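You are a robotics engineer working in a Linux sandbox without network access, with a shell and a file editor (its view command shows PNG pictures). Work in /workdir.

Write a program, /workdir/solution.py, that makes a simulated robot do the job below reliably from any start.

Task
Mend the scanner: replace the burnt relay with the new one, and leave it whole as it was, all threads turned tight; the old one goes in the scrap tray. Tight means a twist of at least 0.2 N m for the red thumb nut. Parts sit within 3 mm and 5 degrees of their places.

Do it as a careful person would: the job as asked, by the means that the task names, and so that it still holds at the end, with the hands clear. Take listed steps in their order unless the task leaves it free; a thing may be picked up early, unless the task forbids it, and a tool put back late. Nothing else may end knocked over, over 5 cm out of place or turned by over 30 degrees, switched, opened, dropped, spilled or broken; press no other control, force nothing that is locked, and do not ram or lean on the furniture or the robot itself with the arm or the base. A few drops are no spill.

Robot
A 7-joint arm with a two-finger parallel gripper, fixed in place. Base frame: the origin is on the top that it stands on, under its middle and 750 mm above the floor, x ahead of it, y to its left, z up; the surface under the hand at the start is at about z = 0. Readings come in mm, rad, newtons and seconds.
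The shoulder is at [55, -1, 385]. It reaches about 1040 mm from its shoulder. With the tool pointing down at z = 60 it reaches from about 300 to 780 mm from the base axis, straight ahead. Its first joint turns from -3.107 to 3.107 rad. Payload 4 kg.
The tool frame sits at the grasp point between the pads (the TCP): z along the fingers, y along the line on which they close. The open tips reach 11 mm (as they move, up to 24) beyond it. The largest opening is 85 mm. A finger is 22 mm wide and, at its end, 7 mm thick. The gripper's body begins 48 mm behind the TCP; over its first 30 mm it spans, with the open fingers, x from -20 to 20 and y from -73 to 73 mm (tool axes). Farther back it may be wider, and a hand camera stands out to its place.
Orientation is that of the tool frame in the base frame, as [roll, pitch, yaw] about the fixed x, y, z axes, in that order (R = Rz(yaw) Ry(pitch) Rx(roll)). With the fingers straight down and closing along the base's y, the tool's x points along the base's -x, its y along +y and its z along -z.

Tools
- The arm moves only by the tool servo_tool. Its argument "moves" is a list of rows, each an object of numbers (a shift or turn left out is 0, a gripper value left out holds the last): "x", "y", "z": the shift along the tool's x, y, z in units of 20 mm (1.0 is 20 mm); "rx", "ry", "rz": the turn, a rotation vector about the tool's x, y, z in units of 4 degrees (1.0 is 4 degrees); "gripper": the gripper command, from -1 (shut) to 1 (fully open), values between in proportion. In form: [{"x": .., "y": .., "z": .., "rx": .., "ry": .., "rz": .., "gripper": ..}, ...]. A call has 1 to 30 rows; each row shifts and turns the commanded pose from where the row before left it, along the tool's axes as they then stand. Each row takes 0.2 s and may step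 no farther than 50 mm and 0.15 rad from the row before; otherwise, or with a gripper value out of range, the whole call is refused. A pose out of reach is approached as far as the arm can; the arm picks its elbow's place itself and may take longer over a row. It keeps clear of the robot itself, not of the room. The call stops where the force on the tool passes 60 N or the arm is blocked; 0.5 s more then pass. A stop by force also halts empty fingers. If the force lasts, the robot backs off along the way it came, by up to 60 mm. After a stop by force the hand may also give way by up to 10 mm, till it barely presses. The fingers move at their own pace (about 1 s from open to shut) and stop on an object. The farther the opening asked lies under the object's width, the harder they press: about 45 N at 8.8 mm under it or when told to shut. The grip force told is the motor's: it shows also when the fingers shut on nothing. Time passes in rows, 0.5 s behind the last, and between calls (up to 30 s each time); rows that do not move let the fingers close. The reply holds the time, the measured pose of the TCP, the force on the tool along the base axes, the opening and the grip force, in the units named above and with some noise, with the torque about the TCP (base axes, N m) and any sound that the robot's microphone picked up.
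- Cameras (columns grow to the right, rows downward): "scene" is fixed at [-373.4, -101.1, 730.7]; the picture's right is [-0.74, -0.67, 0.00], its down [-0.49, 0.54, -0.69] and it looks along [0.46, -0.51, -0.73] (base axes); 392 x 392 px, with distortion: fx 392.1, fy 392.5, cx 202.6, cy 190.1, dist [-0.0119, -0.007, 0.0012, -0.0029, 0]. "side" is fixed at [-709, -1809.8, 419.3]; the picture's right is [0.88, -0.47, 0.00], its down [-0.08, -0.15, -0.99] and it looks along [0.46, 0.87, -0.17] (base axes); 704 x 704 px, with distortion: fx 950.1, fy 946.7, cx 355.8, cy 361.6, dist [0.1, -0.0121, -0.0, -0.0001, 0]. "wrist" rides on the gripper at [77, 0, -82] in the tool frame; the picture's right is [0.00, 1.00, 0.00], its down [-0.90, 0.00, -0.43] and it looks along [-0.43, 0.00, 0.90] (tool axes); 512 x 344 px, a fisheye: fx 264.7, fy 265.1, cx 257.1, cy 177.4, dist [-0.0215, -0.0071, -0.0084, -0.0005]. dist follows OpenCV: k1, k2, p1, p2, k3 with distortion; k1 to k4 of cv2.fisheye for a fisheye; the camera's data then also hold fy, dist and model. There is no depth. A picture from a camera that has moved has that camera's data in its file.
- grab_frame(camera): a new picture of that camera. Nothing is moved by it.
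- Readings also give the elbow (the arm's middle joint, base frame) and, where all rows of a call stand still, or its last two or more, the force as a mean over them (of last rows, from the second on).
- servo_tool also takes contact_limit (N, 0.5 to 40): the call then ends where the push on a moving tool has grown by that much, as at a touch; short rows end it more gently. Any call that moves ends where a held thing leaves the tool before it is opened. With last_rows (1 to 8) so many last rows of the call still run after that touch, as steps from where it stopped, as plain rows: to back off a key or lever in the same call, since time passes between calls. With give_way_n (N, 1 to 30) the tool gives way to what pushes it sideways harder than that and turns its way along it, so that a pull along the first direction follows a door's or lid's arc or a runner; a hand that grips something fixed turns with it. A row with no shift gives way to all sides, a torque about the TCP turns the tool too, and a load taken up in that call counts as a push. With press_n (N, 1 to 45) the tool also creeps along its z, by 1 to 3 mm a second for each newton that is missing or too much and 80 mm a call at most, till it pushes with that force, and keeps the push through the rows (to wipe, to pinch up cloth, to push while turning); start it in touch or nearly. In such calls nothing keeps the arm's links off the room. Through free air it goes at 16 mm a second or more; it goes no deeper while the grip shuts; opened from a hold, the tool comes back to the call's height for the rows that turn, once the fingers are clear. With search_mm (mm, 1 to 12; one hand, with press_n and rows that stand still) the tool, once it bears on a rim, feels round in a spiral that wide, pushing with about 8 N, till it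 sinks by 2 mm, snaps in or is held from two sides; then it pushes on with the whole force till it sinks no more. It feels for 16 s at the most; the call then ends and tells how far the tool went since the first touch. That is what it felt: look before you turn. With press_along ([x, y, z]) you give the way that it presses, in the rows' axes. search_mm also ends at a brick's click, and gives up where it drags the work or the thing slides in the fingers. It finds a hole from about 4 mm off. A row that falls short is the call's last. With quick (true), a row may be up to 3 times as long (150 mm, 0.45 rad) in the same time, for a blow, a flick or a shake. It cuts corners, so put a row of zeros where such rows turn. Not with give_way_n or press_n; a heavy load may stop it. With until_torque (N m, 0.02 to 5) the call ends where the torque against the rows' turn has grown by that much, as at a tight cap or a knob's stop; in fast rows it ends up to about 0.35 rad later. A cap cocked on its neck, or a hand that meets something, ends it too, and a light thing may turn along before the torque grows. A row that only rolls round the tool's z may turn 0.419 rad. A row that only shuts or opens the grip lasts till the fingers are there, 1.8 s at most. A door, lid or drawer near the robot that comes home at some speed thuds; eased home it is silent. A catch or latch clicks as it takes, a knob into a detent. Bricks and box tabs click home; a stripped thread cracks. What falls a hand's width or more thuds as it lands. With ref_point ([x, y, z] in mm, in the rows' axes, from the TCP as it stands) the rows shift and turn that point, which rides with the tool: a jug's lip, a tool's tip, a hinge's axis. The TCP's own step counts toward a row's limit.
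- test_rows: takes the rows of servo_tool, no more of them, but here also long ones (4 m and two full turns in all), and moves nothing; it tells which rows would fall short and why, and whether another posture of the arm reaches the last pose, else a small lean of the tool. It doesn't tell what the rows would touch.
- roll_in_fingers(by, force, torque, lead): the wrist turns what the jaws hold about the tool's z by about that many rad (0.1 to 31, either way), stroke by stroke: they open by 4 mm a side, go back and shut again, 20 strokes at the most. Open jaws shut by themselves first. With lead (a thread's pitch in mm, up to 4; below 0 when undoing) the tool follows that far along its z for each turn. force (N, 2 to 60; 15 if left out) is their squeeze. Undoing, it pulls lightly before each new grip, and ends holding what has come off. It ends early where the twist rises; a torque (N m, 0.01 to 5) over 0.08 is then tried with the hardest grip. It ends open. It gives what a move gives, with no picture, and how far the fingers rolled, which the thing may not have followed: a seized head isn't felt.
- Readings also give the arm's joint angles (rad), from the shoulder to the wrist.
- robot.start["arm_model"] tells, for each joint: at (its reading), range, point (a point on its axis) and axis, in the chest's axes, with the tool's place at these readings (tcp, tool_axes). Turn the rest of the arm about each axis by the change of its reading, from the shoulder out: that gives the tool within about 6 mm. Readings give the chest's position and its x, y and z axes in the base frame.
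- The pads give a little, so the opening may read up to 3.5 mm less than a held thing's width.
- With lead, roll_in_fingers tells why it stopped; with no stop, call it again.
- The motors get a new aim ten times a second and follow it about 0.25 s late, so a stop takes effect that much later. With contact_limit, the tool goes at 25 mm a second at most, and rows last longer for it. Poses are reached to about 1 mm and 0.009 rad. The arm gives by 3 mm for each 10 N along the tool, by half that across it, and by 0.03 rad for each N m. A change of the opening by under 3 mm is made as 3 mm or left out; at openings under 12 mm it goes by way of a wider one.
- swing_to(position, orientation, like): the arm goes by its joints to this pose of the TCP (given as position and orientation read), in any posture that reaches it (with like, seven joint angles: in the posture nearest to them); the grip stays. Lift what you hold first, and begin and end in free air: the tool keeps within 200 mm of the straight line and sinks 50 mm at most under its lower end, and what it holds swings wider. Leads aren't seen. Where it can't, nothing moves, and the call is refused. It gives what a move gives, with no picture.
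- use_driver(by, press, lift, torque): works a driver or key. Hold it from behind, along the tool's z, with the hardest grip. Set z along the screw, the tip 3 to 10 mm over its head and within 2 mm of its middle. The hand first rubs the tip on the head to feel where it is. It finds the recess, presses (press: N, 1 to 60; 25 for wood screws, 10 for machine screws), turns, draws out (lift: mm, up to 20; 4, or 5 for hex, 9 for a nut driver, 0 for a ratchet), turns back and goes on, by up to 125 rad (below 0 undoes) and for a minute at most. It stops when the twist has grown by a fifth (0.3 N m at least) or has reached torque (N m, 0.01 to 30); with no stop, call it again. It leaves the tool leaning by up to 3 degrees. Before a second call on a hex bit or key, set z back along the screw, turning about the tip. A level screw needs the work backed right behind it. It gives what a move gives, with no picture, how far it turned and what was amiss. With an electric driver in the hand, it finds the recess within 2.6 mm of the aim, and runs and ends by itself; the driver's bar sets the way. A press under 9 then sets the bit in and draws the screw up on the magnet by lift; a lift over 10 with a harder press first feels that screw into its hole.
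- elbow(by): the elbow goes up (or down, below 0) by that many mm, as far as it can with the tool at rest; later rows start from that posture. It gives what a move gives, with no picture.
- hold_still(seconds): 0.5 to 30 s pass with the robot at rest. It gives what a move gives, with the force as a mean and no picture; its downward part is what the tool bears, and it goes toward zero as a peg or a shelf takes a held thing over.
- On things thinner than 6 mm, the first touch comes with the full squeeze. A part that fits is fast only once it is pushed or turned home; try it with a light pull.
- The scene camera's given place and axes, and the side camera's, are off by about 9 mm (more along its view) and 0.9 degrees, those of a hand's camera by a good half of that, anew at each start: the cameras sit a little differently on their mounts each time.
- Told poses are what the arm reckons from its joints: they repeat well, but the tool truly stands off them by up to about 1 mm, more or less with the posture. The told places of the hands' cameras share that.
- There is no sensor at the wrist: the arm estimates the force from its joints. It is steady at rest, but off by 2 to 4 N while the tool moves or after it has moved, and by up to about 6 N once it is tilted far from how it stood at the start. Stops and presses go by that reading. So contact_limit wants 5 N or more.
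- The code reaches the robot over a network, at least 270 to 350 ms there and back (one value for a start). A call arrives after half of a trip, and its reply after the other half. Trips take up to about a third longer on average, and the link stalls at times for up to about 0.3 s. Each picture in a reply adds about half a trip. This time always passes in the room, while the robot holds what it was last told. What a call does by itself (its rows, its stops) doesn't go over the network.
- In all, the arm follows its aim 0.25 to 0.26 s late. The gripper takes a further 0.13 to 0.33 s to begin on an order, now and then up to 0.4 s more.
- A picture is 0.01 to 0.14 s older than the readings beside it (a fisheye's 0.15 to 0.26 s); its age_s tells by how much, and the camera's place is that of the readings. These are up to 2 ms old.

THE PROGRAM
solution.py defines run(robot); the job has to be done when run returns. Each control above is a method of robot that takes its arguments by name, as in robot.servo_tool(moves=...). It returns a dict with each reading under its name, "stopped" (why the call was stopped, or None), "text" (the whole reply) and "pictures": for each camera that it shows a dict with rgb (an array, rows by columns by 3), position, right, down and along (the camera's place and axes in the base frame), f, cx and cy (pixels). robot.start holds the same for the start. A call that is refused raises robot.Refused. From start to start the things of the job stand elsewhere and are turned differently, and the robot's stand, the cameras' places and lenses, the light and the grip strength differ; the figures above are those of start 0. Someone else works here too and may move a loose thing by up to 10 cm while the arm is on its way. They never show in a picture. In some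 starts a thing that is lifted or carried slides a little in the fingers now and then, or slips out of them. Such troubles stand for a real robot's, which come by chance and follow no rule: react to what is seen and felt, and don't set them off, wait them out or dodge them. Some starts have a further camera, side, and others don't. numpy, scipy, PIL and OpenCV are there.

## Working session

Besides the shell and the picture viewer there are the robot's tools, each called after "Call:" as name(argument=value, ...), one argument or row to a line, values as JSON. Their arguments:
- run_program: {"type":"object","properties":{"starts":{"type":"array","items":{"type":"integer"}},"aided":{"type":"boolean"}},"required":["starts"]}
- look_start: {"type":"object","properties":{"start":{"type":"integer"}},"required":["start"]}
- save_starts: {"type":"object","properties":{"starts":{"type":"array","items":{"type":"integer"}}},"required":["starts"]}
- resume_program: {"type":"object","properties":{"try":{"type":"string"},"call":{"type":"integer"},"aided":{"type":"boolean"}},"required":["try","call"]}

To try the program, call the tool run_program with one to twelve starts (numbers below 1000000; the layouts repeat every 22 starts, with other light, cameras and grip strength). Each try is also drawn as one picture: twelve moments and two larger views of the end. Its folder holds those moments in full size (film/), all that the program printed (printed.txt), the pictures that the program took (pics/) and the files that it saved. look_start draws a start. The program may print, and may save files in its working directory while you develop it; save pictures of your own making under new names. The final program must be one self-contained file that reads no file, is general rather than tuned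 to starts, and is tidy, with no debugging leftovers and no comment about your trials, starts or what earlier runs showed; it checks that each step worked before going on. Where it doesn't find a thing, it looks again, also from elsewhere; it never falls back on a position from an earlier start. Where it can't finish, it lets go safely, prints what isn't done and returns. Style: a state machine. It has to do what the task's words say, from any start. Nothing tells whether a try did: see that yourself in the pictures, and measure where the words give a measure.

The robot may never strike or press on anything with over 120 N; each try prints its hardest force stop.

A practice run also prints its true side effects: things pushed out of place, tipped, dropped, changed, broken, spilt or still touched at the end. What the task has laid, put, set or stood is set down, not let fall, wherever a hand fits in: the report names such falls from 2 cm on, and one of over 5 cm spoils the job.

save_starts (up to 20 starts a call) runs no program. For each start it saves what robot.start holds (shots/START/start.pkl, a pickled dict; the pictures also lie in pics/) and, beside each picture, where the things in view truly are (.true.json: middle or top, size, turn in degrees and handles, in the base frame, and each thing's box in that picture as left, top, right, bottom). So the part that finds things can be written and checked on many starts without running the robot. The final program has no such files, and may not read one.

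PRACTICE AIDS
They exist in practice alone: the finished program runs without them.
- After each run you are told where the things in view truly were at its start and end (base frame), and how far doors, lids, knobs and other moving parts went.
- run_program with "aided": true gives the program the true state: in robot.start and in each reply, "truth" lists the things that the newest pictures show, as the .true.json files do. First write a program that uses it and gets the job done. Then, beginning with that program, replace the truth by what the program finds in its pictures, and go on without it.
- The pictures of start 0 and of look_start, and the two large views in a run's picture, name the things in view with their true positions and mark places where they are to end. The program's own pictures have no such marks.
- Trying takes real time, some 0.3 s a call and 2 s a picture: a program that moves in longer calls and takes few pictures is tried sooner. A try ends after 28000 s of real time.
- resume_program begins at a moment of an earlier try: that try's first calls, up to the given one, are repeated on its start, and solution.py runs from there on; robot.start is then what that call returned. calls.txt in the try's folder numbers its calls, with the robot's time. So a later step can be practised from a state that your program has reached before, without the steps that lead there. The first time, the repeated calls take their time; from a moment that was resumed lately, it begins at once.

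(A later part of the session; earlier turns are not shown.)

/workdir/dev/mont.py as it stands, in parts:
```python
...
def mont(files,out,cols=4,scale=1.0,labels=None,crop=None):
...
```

```bash
cd /workdir; cat dev/mont.py dev/crop.py dev/summ.py; for i in 3 4 5 6 7 8 9; do echo "#### e$i"; cat dev/e$i.py; done
```

```text
import sys,cv2,numpy as np
def mont(files,out,cols=4,scale=1.0,labels=None,crop=None):
    ims=[]
    for i,f in enumerate(files):
        im=cv2.imread(f) if isinstance(f,str) else f.copy()
        if crop: im=im[crop[1]:crop[3],crop[0]:crop[2]]
        im=cv2.resize(im,None,fx=scale,fy=scale,interpolation=cv2.INTER_CUBIC if scale>1 else cv2.INTER_AREA)
        if labels: cv2.putText(im,str(labels[i]),(4,16),0,0.55,(0,0,0),3);cv2.putText(im,str(labels[i]),(4,16),0,0.55,(0,255,255),1)
        ims.append(im)
    h=max(i.shape[0] for i in ims);w=max(i.shape[1] for i in ims)
    rows=(len(ims)+cols-1)//cols
    M=np.zeros((rows*h,cols*w,3),np.uint8)
    for k,im in enumerate(ims):
        M[k//cols*h:k//cols*h+im.shape[0],k%cols*w:k%cols*w+im.shape[1]]=im
    cv2.imwrite(out,M)
if __name__=='__main__':
    out,cols,scale=sys.argv[1],int(sys.argv[2]),float(sys.argv[3]);fs=sys.argv[4:]
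    mont(fs,out,cols,scale,[f.split('/')[-1][:-4] for f in fs])
import sys,cv2,numpy as np
from mont import mont
def crops(specs,out,cols=4,size=400):
    ims=[]
    for f,x,y,r in specs:
        im=cv2.imread(f) if isinstance(f,str) else f
        im=cv2.copyMakeBorder(im,r,r,r,r,cv2.BORDER_CONSTANT)[y:y+2*r,x:x+2*r]
        im=(255*(im/255.)**0.7).astype(np.uint8)
        ims.append(cv2.resize(im,(size,size),interpolation=cv2.INTER_CUBIC))
    mont(ims,out,cols)
import json,pickle,glob,numpy as np
for s in range(40):
    d=pickle.load(open(f'shots/{s}/start.pkl','rb'))
    th=[]
    for f in glob.glob(f'shots/{s}/pics/*.true.json'):
        for t in json.load(open(f))['things']:
            t.pop('box',None)
            if t not in th: th.append(t)
    print('== start',s,d['position'],d['orientation'],list(d['pictures']),d['joint angles'],d['chest position'])
    if s<22:
      for t in sorted(th,key=lambda t:t['name']):
        print('   ',t['name'],t.get('centre',t.get('top')),t['size'],t['yaw'],t.get('tilt'))
#### e3
def run(robot):
    a=Arm(robot)
    sc=a.thing('relay scanner')[0]; c=np.array([395.4,294.8,0]); yaw=33.6
    u=hv(yaw)
    n=c-88*u
    a.go(n+Z*330,down(yaw+270))
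    a.go(n+Z*140,grip=40); a.pic()
    a.fine(n+Z*120); a.pic()
    a.go(n+Z*117,step=15,contact_limit=8); a.pic()
    a.grip(22); a.pic()
    a.roll(by=-6.28,force=30,torque=1.0,lead=-1.0); a.pic()
    a.roll(by=-6.28,force=30,lead=-1.0); a.pic()
    a.roll(by=-6.28,force=30,lead=-1.0); a.pic()
#### e4
def run(robot):
    a=Arm(robot)
    c=np.array([395.4,294.8,0]); yaw=33.6
    n=c-88*hv(yaw)
    az=np.degrees(np.arctan2(n[1],n[0]-60))
    z=122.5
    a.go(n+Z*z,down(az-168),grip=33); print(a.last['joint angles'])
    for k in range(14):
        R=a.cR
        a.upd(robot.servo_tool(moves=[{'gripper':20/42.5-1}]+[{'rz':-6,'z':-2/20/14}]*14)); a.cp=a.cp+Z*2; a.cR=R@Rot.from_rotvec([0,0,-np.radians(336)]).as_matrix(); a.show('stroke'); print(a.last['joint angles'],a.last['elbow'])
        z0=a.p[2]
        a.go(a.cp+Z*4)
        if a.p[2]>z0+2.0: 
            print('free?'); a.pic(); break
        a.upd(robot.servo_tool(moves=[{'z':5.07/20},{'gripper':33/42.5-1}]+[{'rz':6}]*14)); a.cR=R; a.cp=a.cp-Z*5.07; a.show('back')
    a.go(a.cp+Z*20,step=5,contact_limit=8); a.pic()
#### e5
def B(x,y,z=0): return np.array([60,0,z])+hv(45)*x+hv(135)*y
def run(robot):
    a=Arm(robot)
    c=np.array([395.4,294.8,0]); yaw=33.6; u=hv(yaw); v=hv(yaw+90)
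    def put(p,z,op):
        a.go(p+Z*160); a.go(p+Z*(z+6)); a.go(p+Z*(z-4),step=5,contact_limit=6); a.grip(op); a.go(p+Z*160)
    a.go(a.cp+Z*20,down(yaw+270)); a.pic(tag='nut in hand')
    put(B(240,-150),24.4,40)
    n=c+88*u; az=np.degrees(np.arctan2(n[1],n[0]-60))
    a.go(n+Z*160,down(az-168),grip=38)
    a.go(n+Z*120)
    for k in range(7):
        R=a.cR
        rows=[{'gripper':18/42.5-1}]+[{'rz':-6,'z':-0.93/20/14}]*14
        if k<6: rows+=[{'gripper':38/42.5-1}]+[{'rz':6}]*14
        else: a.cR=R@Rot.from_rotvec([0,0,-np.radians(336)]).as_matrix()
        a.upd(robot.servo_tool(moves=rows)); a.cp=a.cp+Z*.93; a.show('stroke')
    a.go(a.cp+Z*5); a.go(a.cp+Z*30,step=5,contact_limit=8)
    a.go(a.cp+Z*20,down(yaw+270)); a.pic(tag='nut in hand')
    put(B(240,-220),24.4,40)
    a.go(c-88*u+Z*135-v*20,down(yaw+270),grip=85); a.pic(tag='post')
    a.go(c-11*u+Z*135,down(yaw+180)); a.pic(tag='post top')
    a.go(c+Z*135,down(yaw),grip=30); 
    a.fine(c+Z*121); a.grip(0); a.pic(tag='shield held')
    a.go(c+Z*160,step=8,contact_limit=15); a.pic(tag='shield up')
    a.go(B(380,-140,160),down(45)); a.pic('side')
    put(B(380,-140),30,30)
    a.go(c+Z*150,down(yaw),grip=85); a.pic(tag='driver')
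    a.go(c+Z*130-v*30,down(yaw+270)); a.pic(tag='driver')
    a.go(c+Z*100-v*90,down(yaw+270,-25)); a.pic(tag='driver')
    a.go(c+Z*160-v*90,down(yaw+270))
#### e6
def B(x,y,z=0): return np.array([60,0,z])+hv(45)*x+hv(135)*y
def run(robot):
    a=Arm(robot)
    c=np.array([395.6,294.8,0]); yaw=33.6; u=hv(yaw); v=hv(yaw+90)
    def put(p,z,op,R=None):
        a.go(p+Z*170,R); a.go(p+Z*(z+6)); a.go(p+Z*(z-4),step=5,contact_limit=6); a.grip(op); a.go(p+Z*150,grip=None)
    a.go(c+Z*140,down(yaw),grip=36); a.go(c+Z*101); a.grip(0); a.pic(tag='driver held')
    a.go(c+Z*150,step=8,contact_limit=15); a.pic(tag='driver up')
    put(B(390,-215),30,36,down(45))
    a.go(c+Z*140,down(yaw),grip=85); a.pic(tag='bar')
    a.go(c+Z*130-v*30,down(yaw+270)); a.pic(tag='bar')
    a.go(c+Z*140,down(yaw),grip=38); a.go(c+Z*81); a.grip(0); a.pic(tag='bar held')
    a.go(c+Z*145,step=8,contact_limit=15); a.pic(tag='bar up')
    put(B(400,-275),26,38,down(45))
    a.go(c+Z*140,down(yaw),grip=85); a.pic(tag='relays')
    r=c+18*u
    a.go(r+Z*130,down(yaw+180),grip=42); a.go(r+Z*60); a.pic(tag='relay'); a.grip(0); a.pic(tag='relay held')
    for k in range(7): a.go(a.cp+Z*2)
    a.go(r+Z*140); a.pic(tag='relay up')
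    t=np.array([569,505,0]); put(t,34,42,down(60))
    a.go(r+Z*140,down(yaw+180),grip=85); a.go(r+Z*90); a.pic(tag='socket')
    a.go(r+Z*130); a.go(r+Z*130+v*60,down(yaw+270)); a.go(r+Z*100+v*40); a.pic(tag='socket'); a.go(r+Z*170+v*40)
    a.go(B(420,-200,200),down(45)); a.pic(tag='parts')
#### e7
def B(x,y,z=0): return np.array([60,0,z])+hv(45)*x+hv(135)*y
def run(robot):
    a=Arm(robot)
    c=np.array([395.6,295.2,0]); yaw=33.6; u=hv(yaw); v=hv(yaw+90)
    n=np.array([602,211,0.]); h=76; d=hv(h)
    body=n-3.5*d
    a.go(body+Z*120,down(h),grip=50); a.pic(tag='lying')
    g=body-13*d+Z*22.7; R=down(h,60)
    a.go(g-R[:,2]*20+Z*50,R); a.pic(tag='tilted'); a.pic('side'); a.go(g+Z*10); a.fine(g,n=1,step=5); a.grip(0); a.pic(tag='held')
    a.go(g+Z*80); a.pic(tag='up')
    s=B(520,-170); 
    R2=down(h+60,-30)
    print(robot.test_rows(moves=a.rows(s+Z*100,R2))['text'])
    print(robot.test_rows(moves=a.rows(s+Z*100,down(20,-70)))['text'])
    h2=-80
    R2=down(h2,-30); s=B(530,-200)
    a.go(s+Z*130,down(h2,0)); a.go(s+Z*100,R2); a.pic(tag='upright'); a.go(s+Z*40); a.go(s+Z*28,step=4,contact_limit=5); a.pic('side'); a.grip(45); a.pic(tag='released')
    a.go(a.cp-R2[:,2]*50); a.pic(tag='standing')
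    r=s-hv(h2)*14.7
    print(a.thing('new relay'),r)
    a.go(r+Z*100,down(h2)); a.pic(tag='standing top'); r=np.array(a.thing('new relay')[0]['centre'])*[1,1,0]
    a.fine(r+Z*37,n=1); a.grip(0); a.pic(tag='regripped')
    k=c+18*u
    a.go(r+Z*140); a.go(k+Z*140,down(yaw+180)); a.fine(k+Z*73); a.pic(tag='over socket')
    for j in range(10): a.go(a.cp-Z*2)
    a.grip(42); a.go(k+Z*140); a.pic(tag='inserted'); print(a.thing('new relay'))
#### e8
def B(x,y,z=0): return np.array([60,0,z])+hv(45)*x+hv(135)*y
def run(robot):
    a=Arm(robot)
    c=np.array([395.6,295.2,0]); yaw=33.6; u=hv(yaw); v=hv(yaw+90)
    k=c+18*u
    def search(f,mm,n=3):
        r=a.upd(robot.servo_tool(moves=[{}]*n,press_n=f,search_mm=mm)); a.show('search'); print([l for l in r['text'].split('\n') if not l.startswith(SKIP)],[k for k in r if k not in SKIP]); a.sync()
    a.go(a.cp-Z*10,contact_limit=5,step=3)
    search(25,4)
    a.pic()
    if a.p[2]>62: return
    a.grip(42); a.go(k+Z*140); a.pic(tag='inserted'); print(a.thing('new relay'))
    for name,p,z,op,seat in (('bar',np.array([537.5,88.6,0]),26.4,38,81),('driver',np.array([488.2,123.4,0]),29.7,36,100.4),('shield',np.array([427.9,169.8,0]),34.9,30,120.2)):
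        a.go(a.cp*[1,1,0]+Z*160); a.go(p+Z*140,down(45),grip=op); a.go(p+Z*z); a.grip(0); a.pic(tag=name)
        a.go(p+Z*150); a.go(c+Z*150,down(yaw)); a.fine(c+Z*(107+z+3),n=2); a.pic()
        a.go(c+Z*(seat-3),contact_limit=6,step=5)
        if a.p[2]>seat+3: search(8,4); a.go(a.p*[1,1,0]+Z*(seat-3),contact_limit=6,step=5)
        a.pic()
        if a.p[2]>seat+3: return
        a.grip(op)
    a.go(c+Z*160)
#### e9
def run(robot):
    a=Arm(robot)
    c=np.array([395.6,295.2,0]); yaw=33.6; u=hv(yaw); v=hv(yaw+90)
    def search(f,mm,n=3):
        r=a.upd(robot.servo_tool(moves=[{}]*n,press_n=f,search_mm=mm)); a.show('search'); a.sync()
    a.grip(30); a.go(c+Z*160)
    for i,(p,n) in enumerate(((np.array([336.7,63.8,0]),c-88*u),(np.array([383.4,13.5,0]),c+88*u))):
        az=np.degrees(np.arctan2(n[1],n[0]-60))
        a.go(a.cp*[1,1,0]+Z*160); a.go(p+Z*160,down(az+100),grip=42); a.fine(p+Z*26,n=1); a.grip(18); a.pic()
        a.go(p+Z*160); a.go(n+Z*160,down(az+150)); a.fine(n+Z*136,n=2); a.pic()
        a.go(n+Z*120,contact_limit=5,step=3); a.pic()
        if a.p[2]>131: search(6,3); a.pic()
        if i==0:
          for k in range(9):
            R=a.cR; done=False
            for j in range(3):
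                a.upd(robot.servo_tool(moves=[{'rz':6,'z':1/15/20}]*4,until_torque=0.3)); a.cR=a.cR@Rot.from_rotvec([0,0,np.radians(96)]).as_matrix(); a.cp=a.cp-Z*4/15; a.show('cw')
                if a.last['stopped']: done=True; break
            if done: break
            a.upd(robot.servo_tool(moves=[{'gripper':38/42.5-1}]+[{'rz':-6}]*12+[{'gripper':18/42.5-1}])); a.cR=R; a.show('back')
          a.sync(); a.pic()
          for j in range(6): a.go(a.cp,Rot.from_rotvec(-Z*0.01).as_matrix()@a.cR)
          a.grip(40)
        else:
          a.roll(by=6.28,force=20,torque=0.35,lead=1.0); a.pic(); print(a.last['text'])
          for k in range(5):
            a.go(a.cp,down(az+150),grip=38)
            a.upd(robot.servo_tool(moves=[{'gripper':18/42.5-1}]+[{'rz':6,'z':1/15/20}]*13+[{'gripper':38/42.5-1}],until_torque=0.3));a.show('cw'); a.sync()
          a.roll(by=12,force=20,torque=0.35,lead=1.0); a.pic(); print(a.last['text'])
    a.go(a.cp+Z*50); a.pic()
```

View /workdir/start0/pics/000_scene.png

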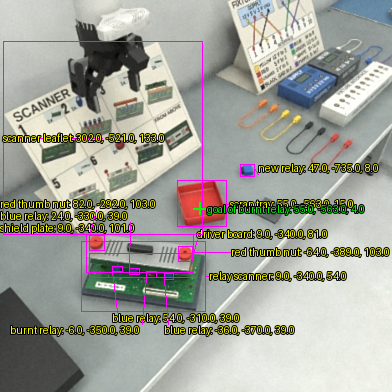

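```bash
cd /workdir; ls shots/0 shots/0/pics; python3 - <<'E'
import sys; sys.path.insert(0,'dev')
from mont import mont
mont([f'shots/{s}/pics/000_scene.png' for s in range(0,12)],'/tmp/a.png',4,1.0,list(range(12)))
mont([f'shots/{s}/pics/000_wrist.png' for s in range(0,12)],'/tmp/b.png',3,1.0,list(range(12)))
E
for r in runs/*; do echo $r $(ls $r/pics/*.png | wc -l); done
```

```text
shots/0:
pics
start.pkl

shots/0/pics:
000_scene.json
000_scene.png
000_scene.true.json
000_side.json
000_side.png
000_side.true.json
000_wrist.json
000_wrist.png
000_wrist.true.json
runs/003_start13 16
runs/004_start2 7
runs/005_start2 10
runs/006_start2 3
runs/007_start2 3
runs/008_start2 11
runs/009_start2 13
runs/010_start2 14
runs/011_start2 11
runs/012_start2 12
```

View /tmp/a.png

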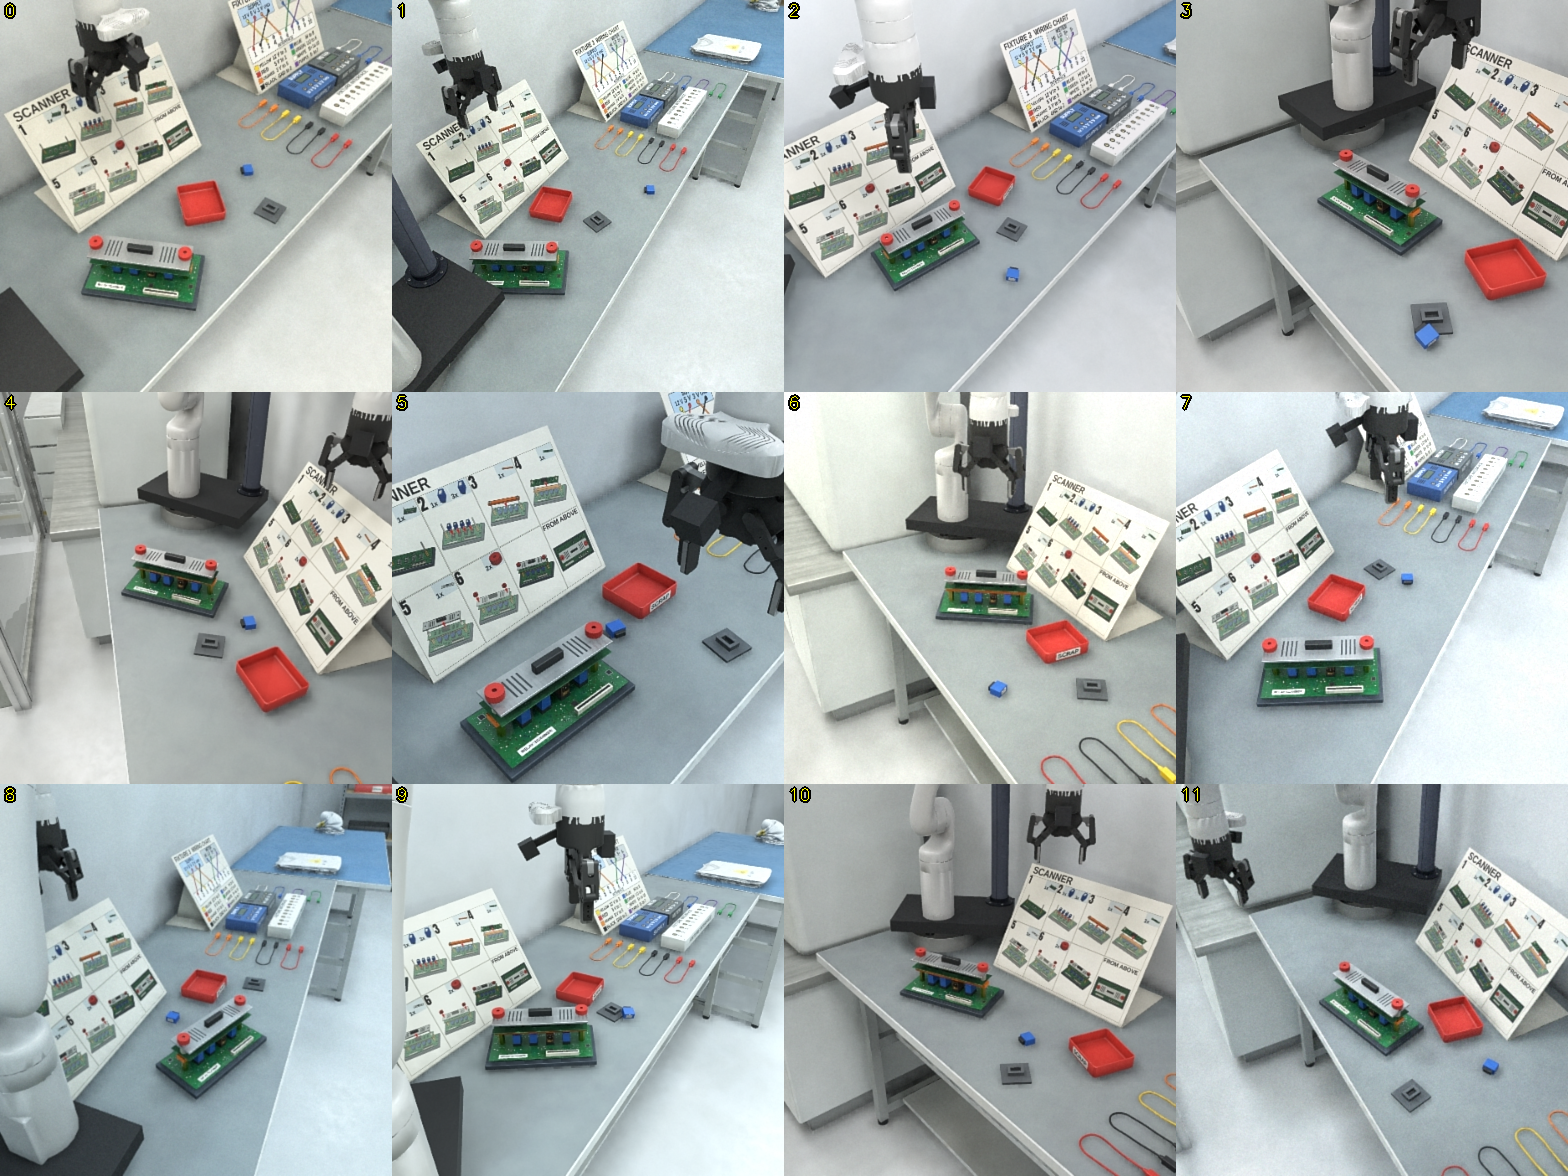

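View /tmp/b.png

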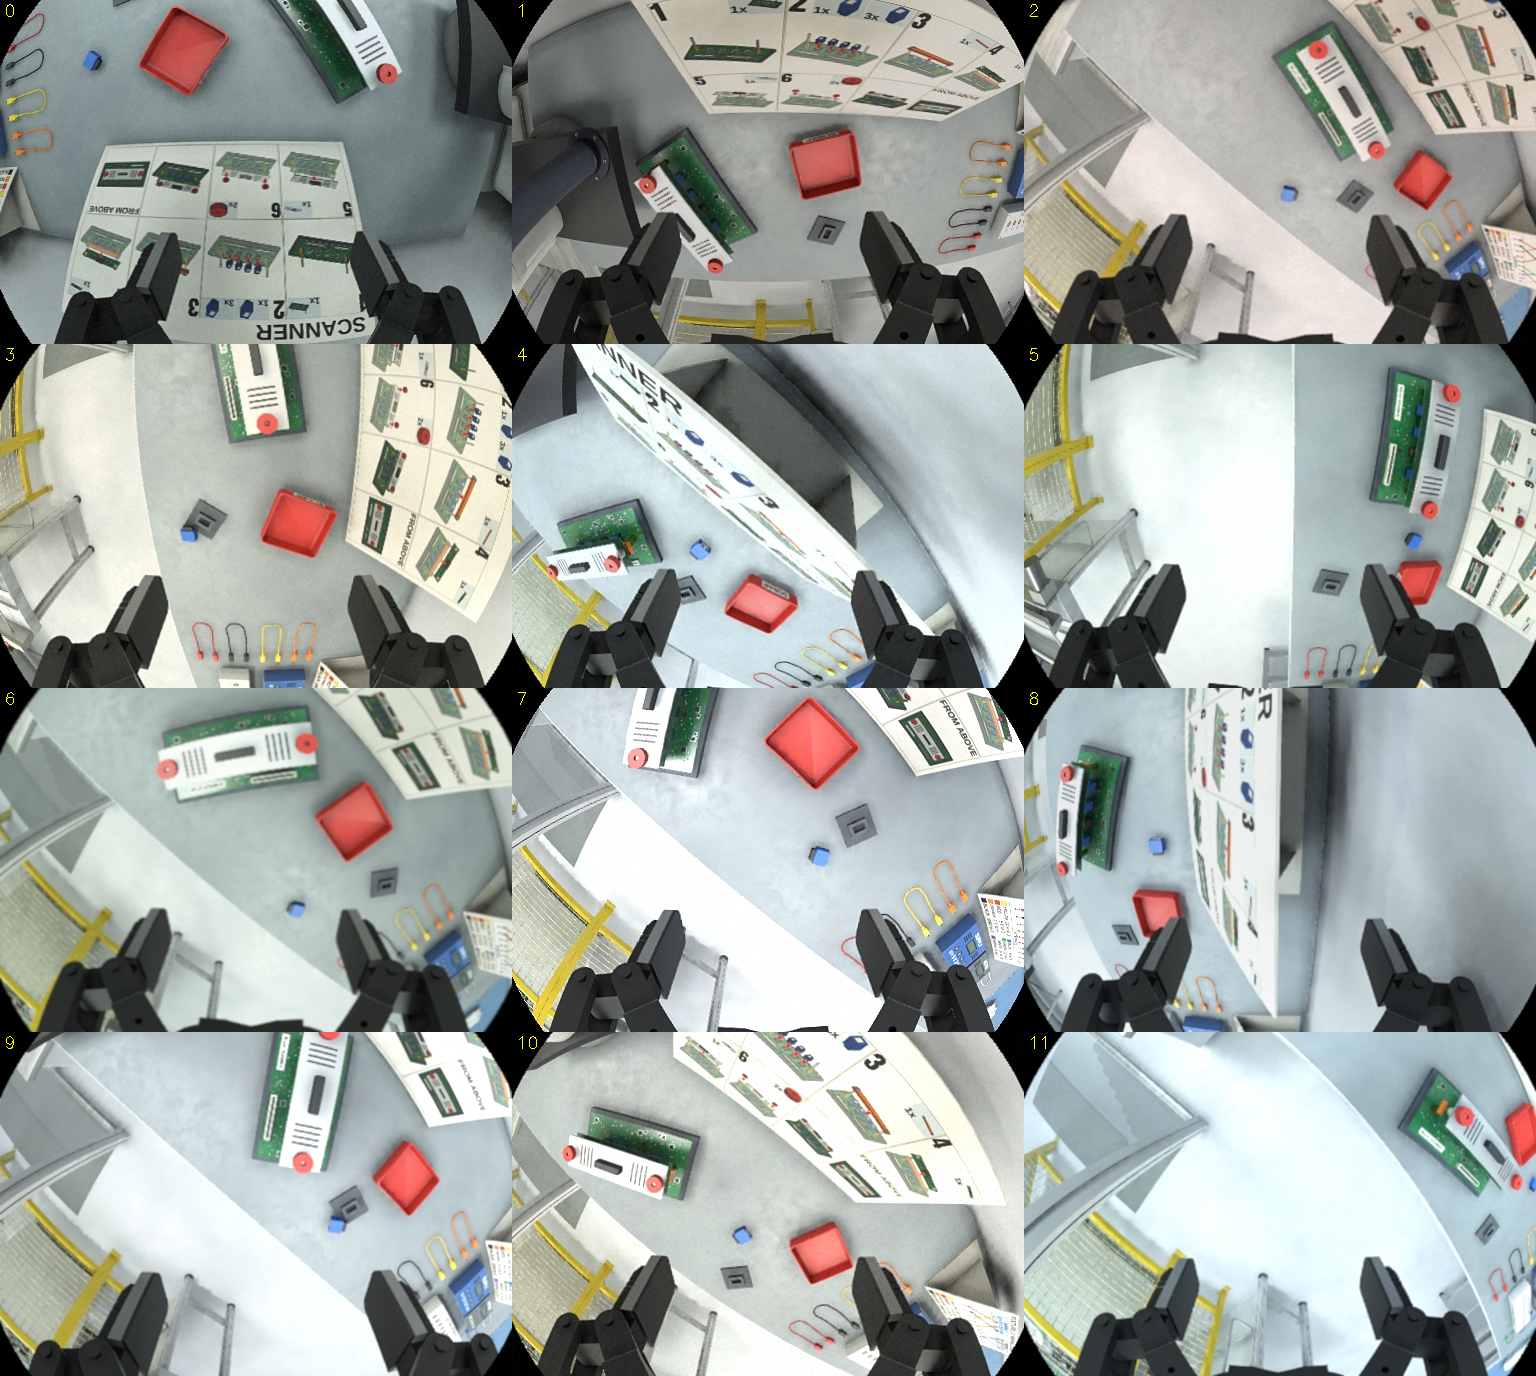

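```bash
cd /workdir; python3 dev/mont.py /tmp/a.png 3 1 $(ls runs/003_start13/pics/*wrist.png | head -12); python3 dev/mont.py /tmp/b.png 3 1 $(ls runs/005_start2/pics/*wrist.png | tail -3) $(ls runs/008_start2/pics/*wrist.png); python3 dev/mont.py /tmp/c.png 3 1 $(ls runs/009_start2/pics/*wrist.png); python3 dev/mont.py /tmp/d.png 3 1 $(ls runs/010_start2/pics/*wrist.png); python3 dev/mont.py /tmp/e.png 3 1 $(ls runs/011_start2/pics/*wrist.png); python3 dev/mont.py /tmp/f.png 3 1 $(ls runs/012_start2/pics/*wrist.png)
```

```text
(no output)
```

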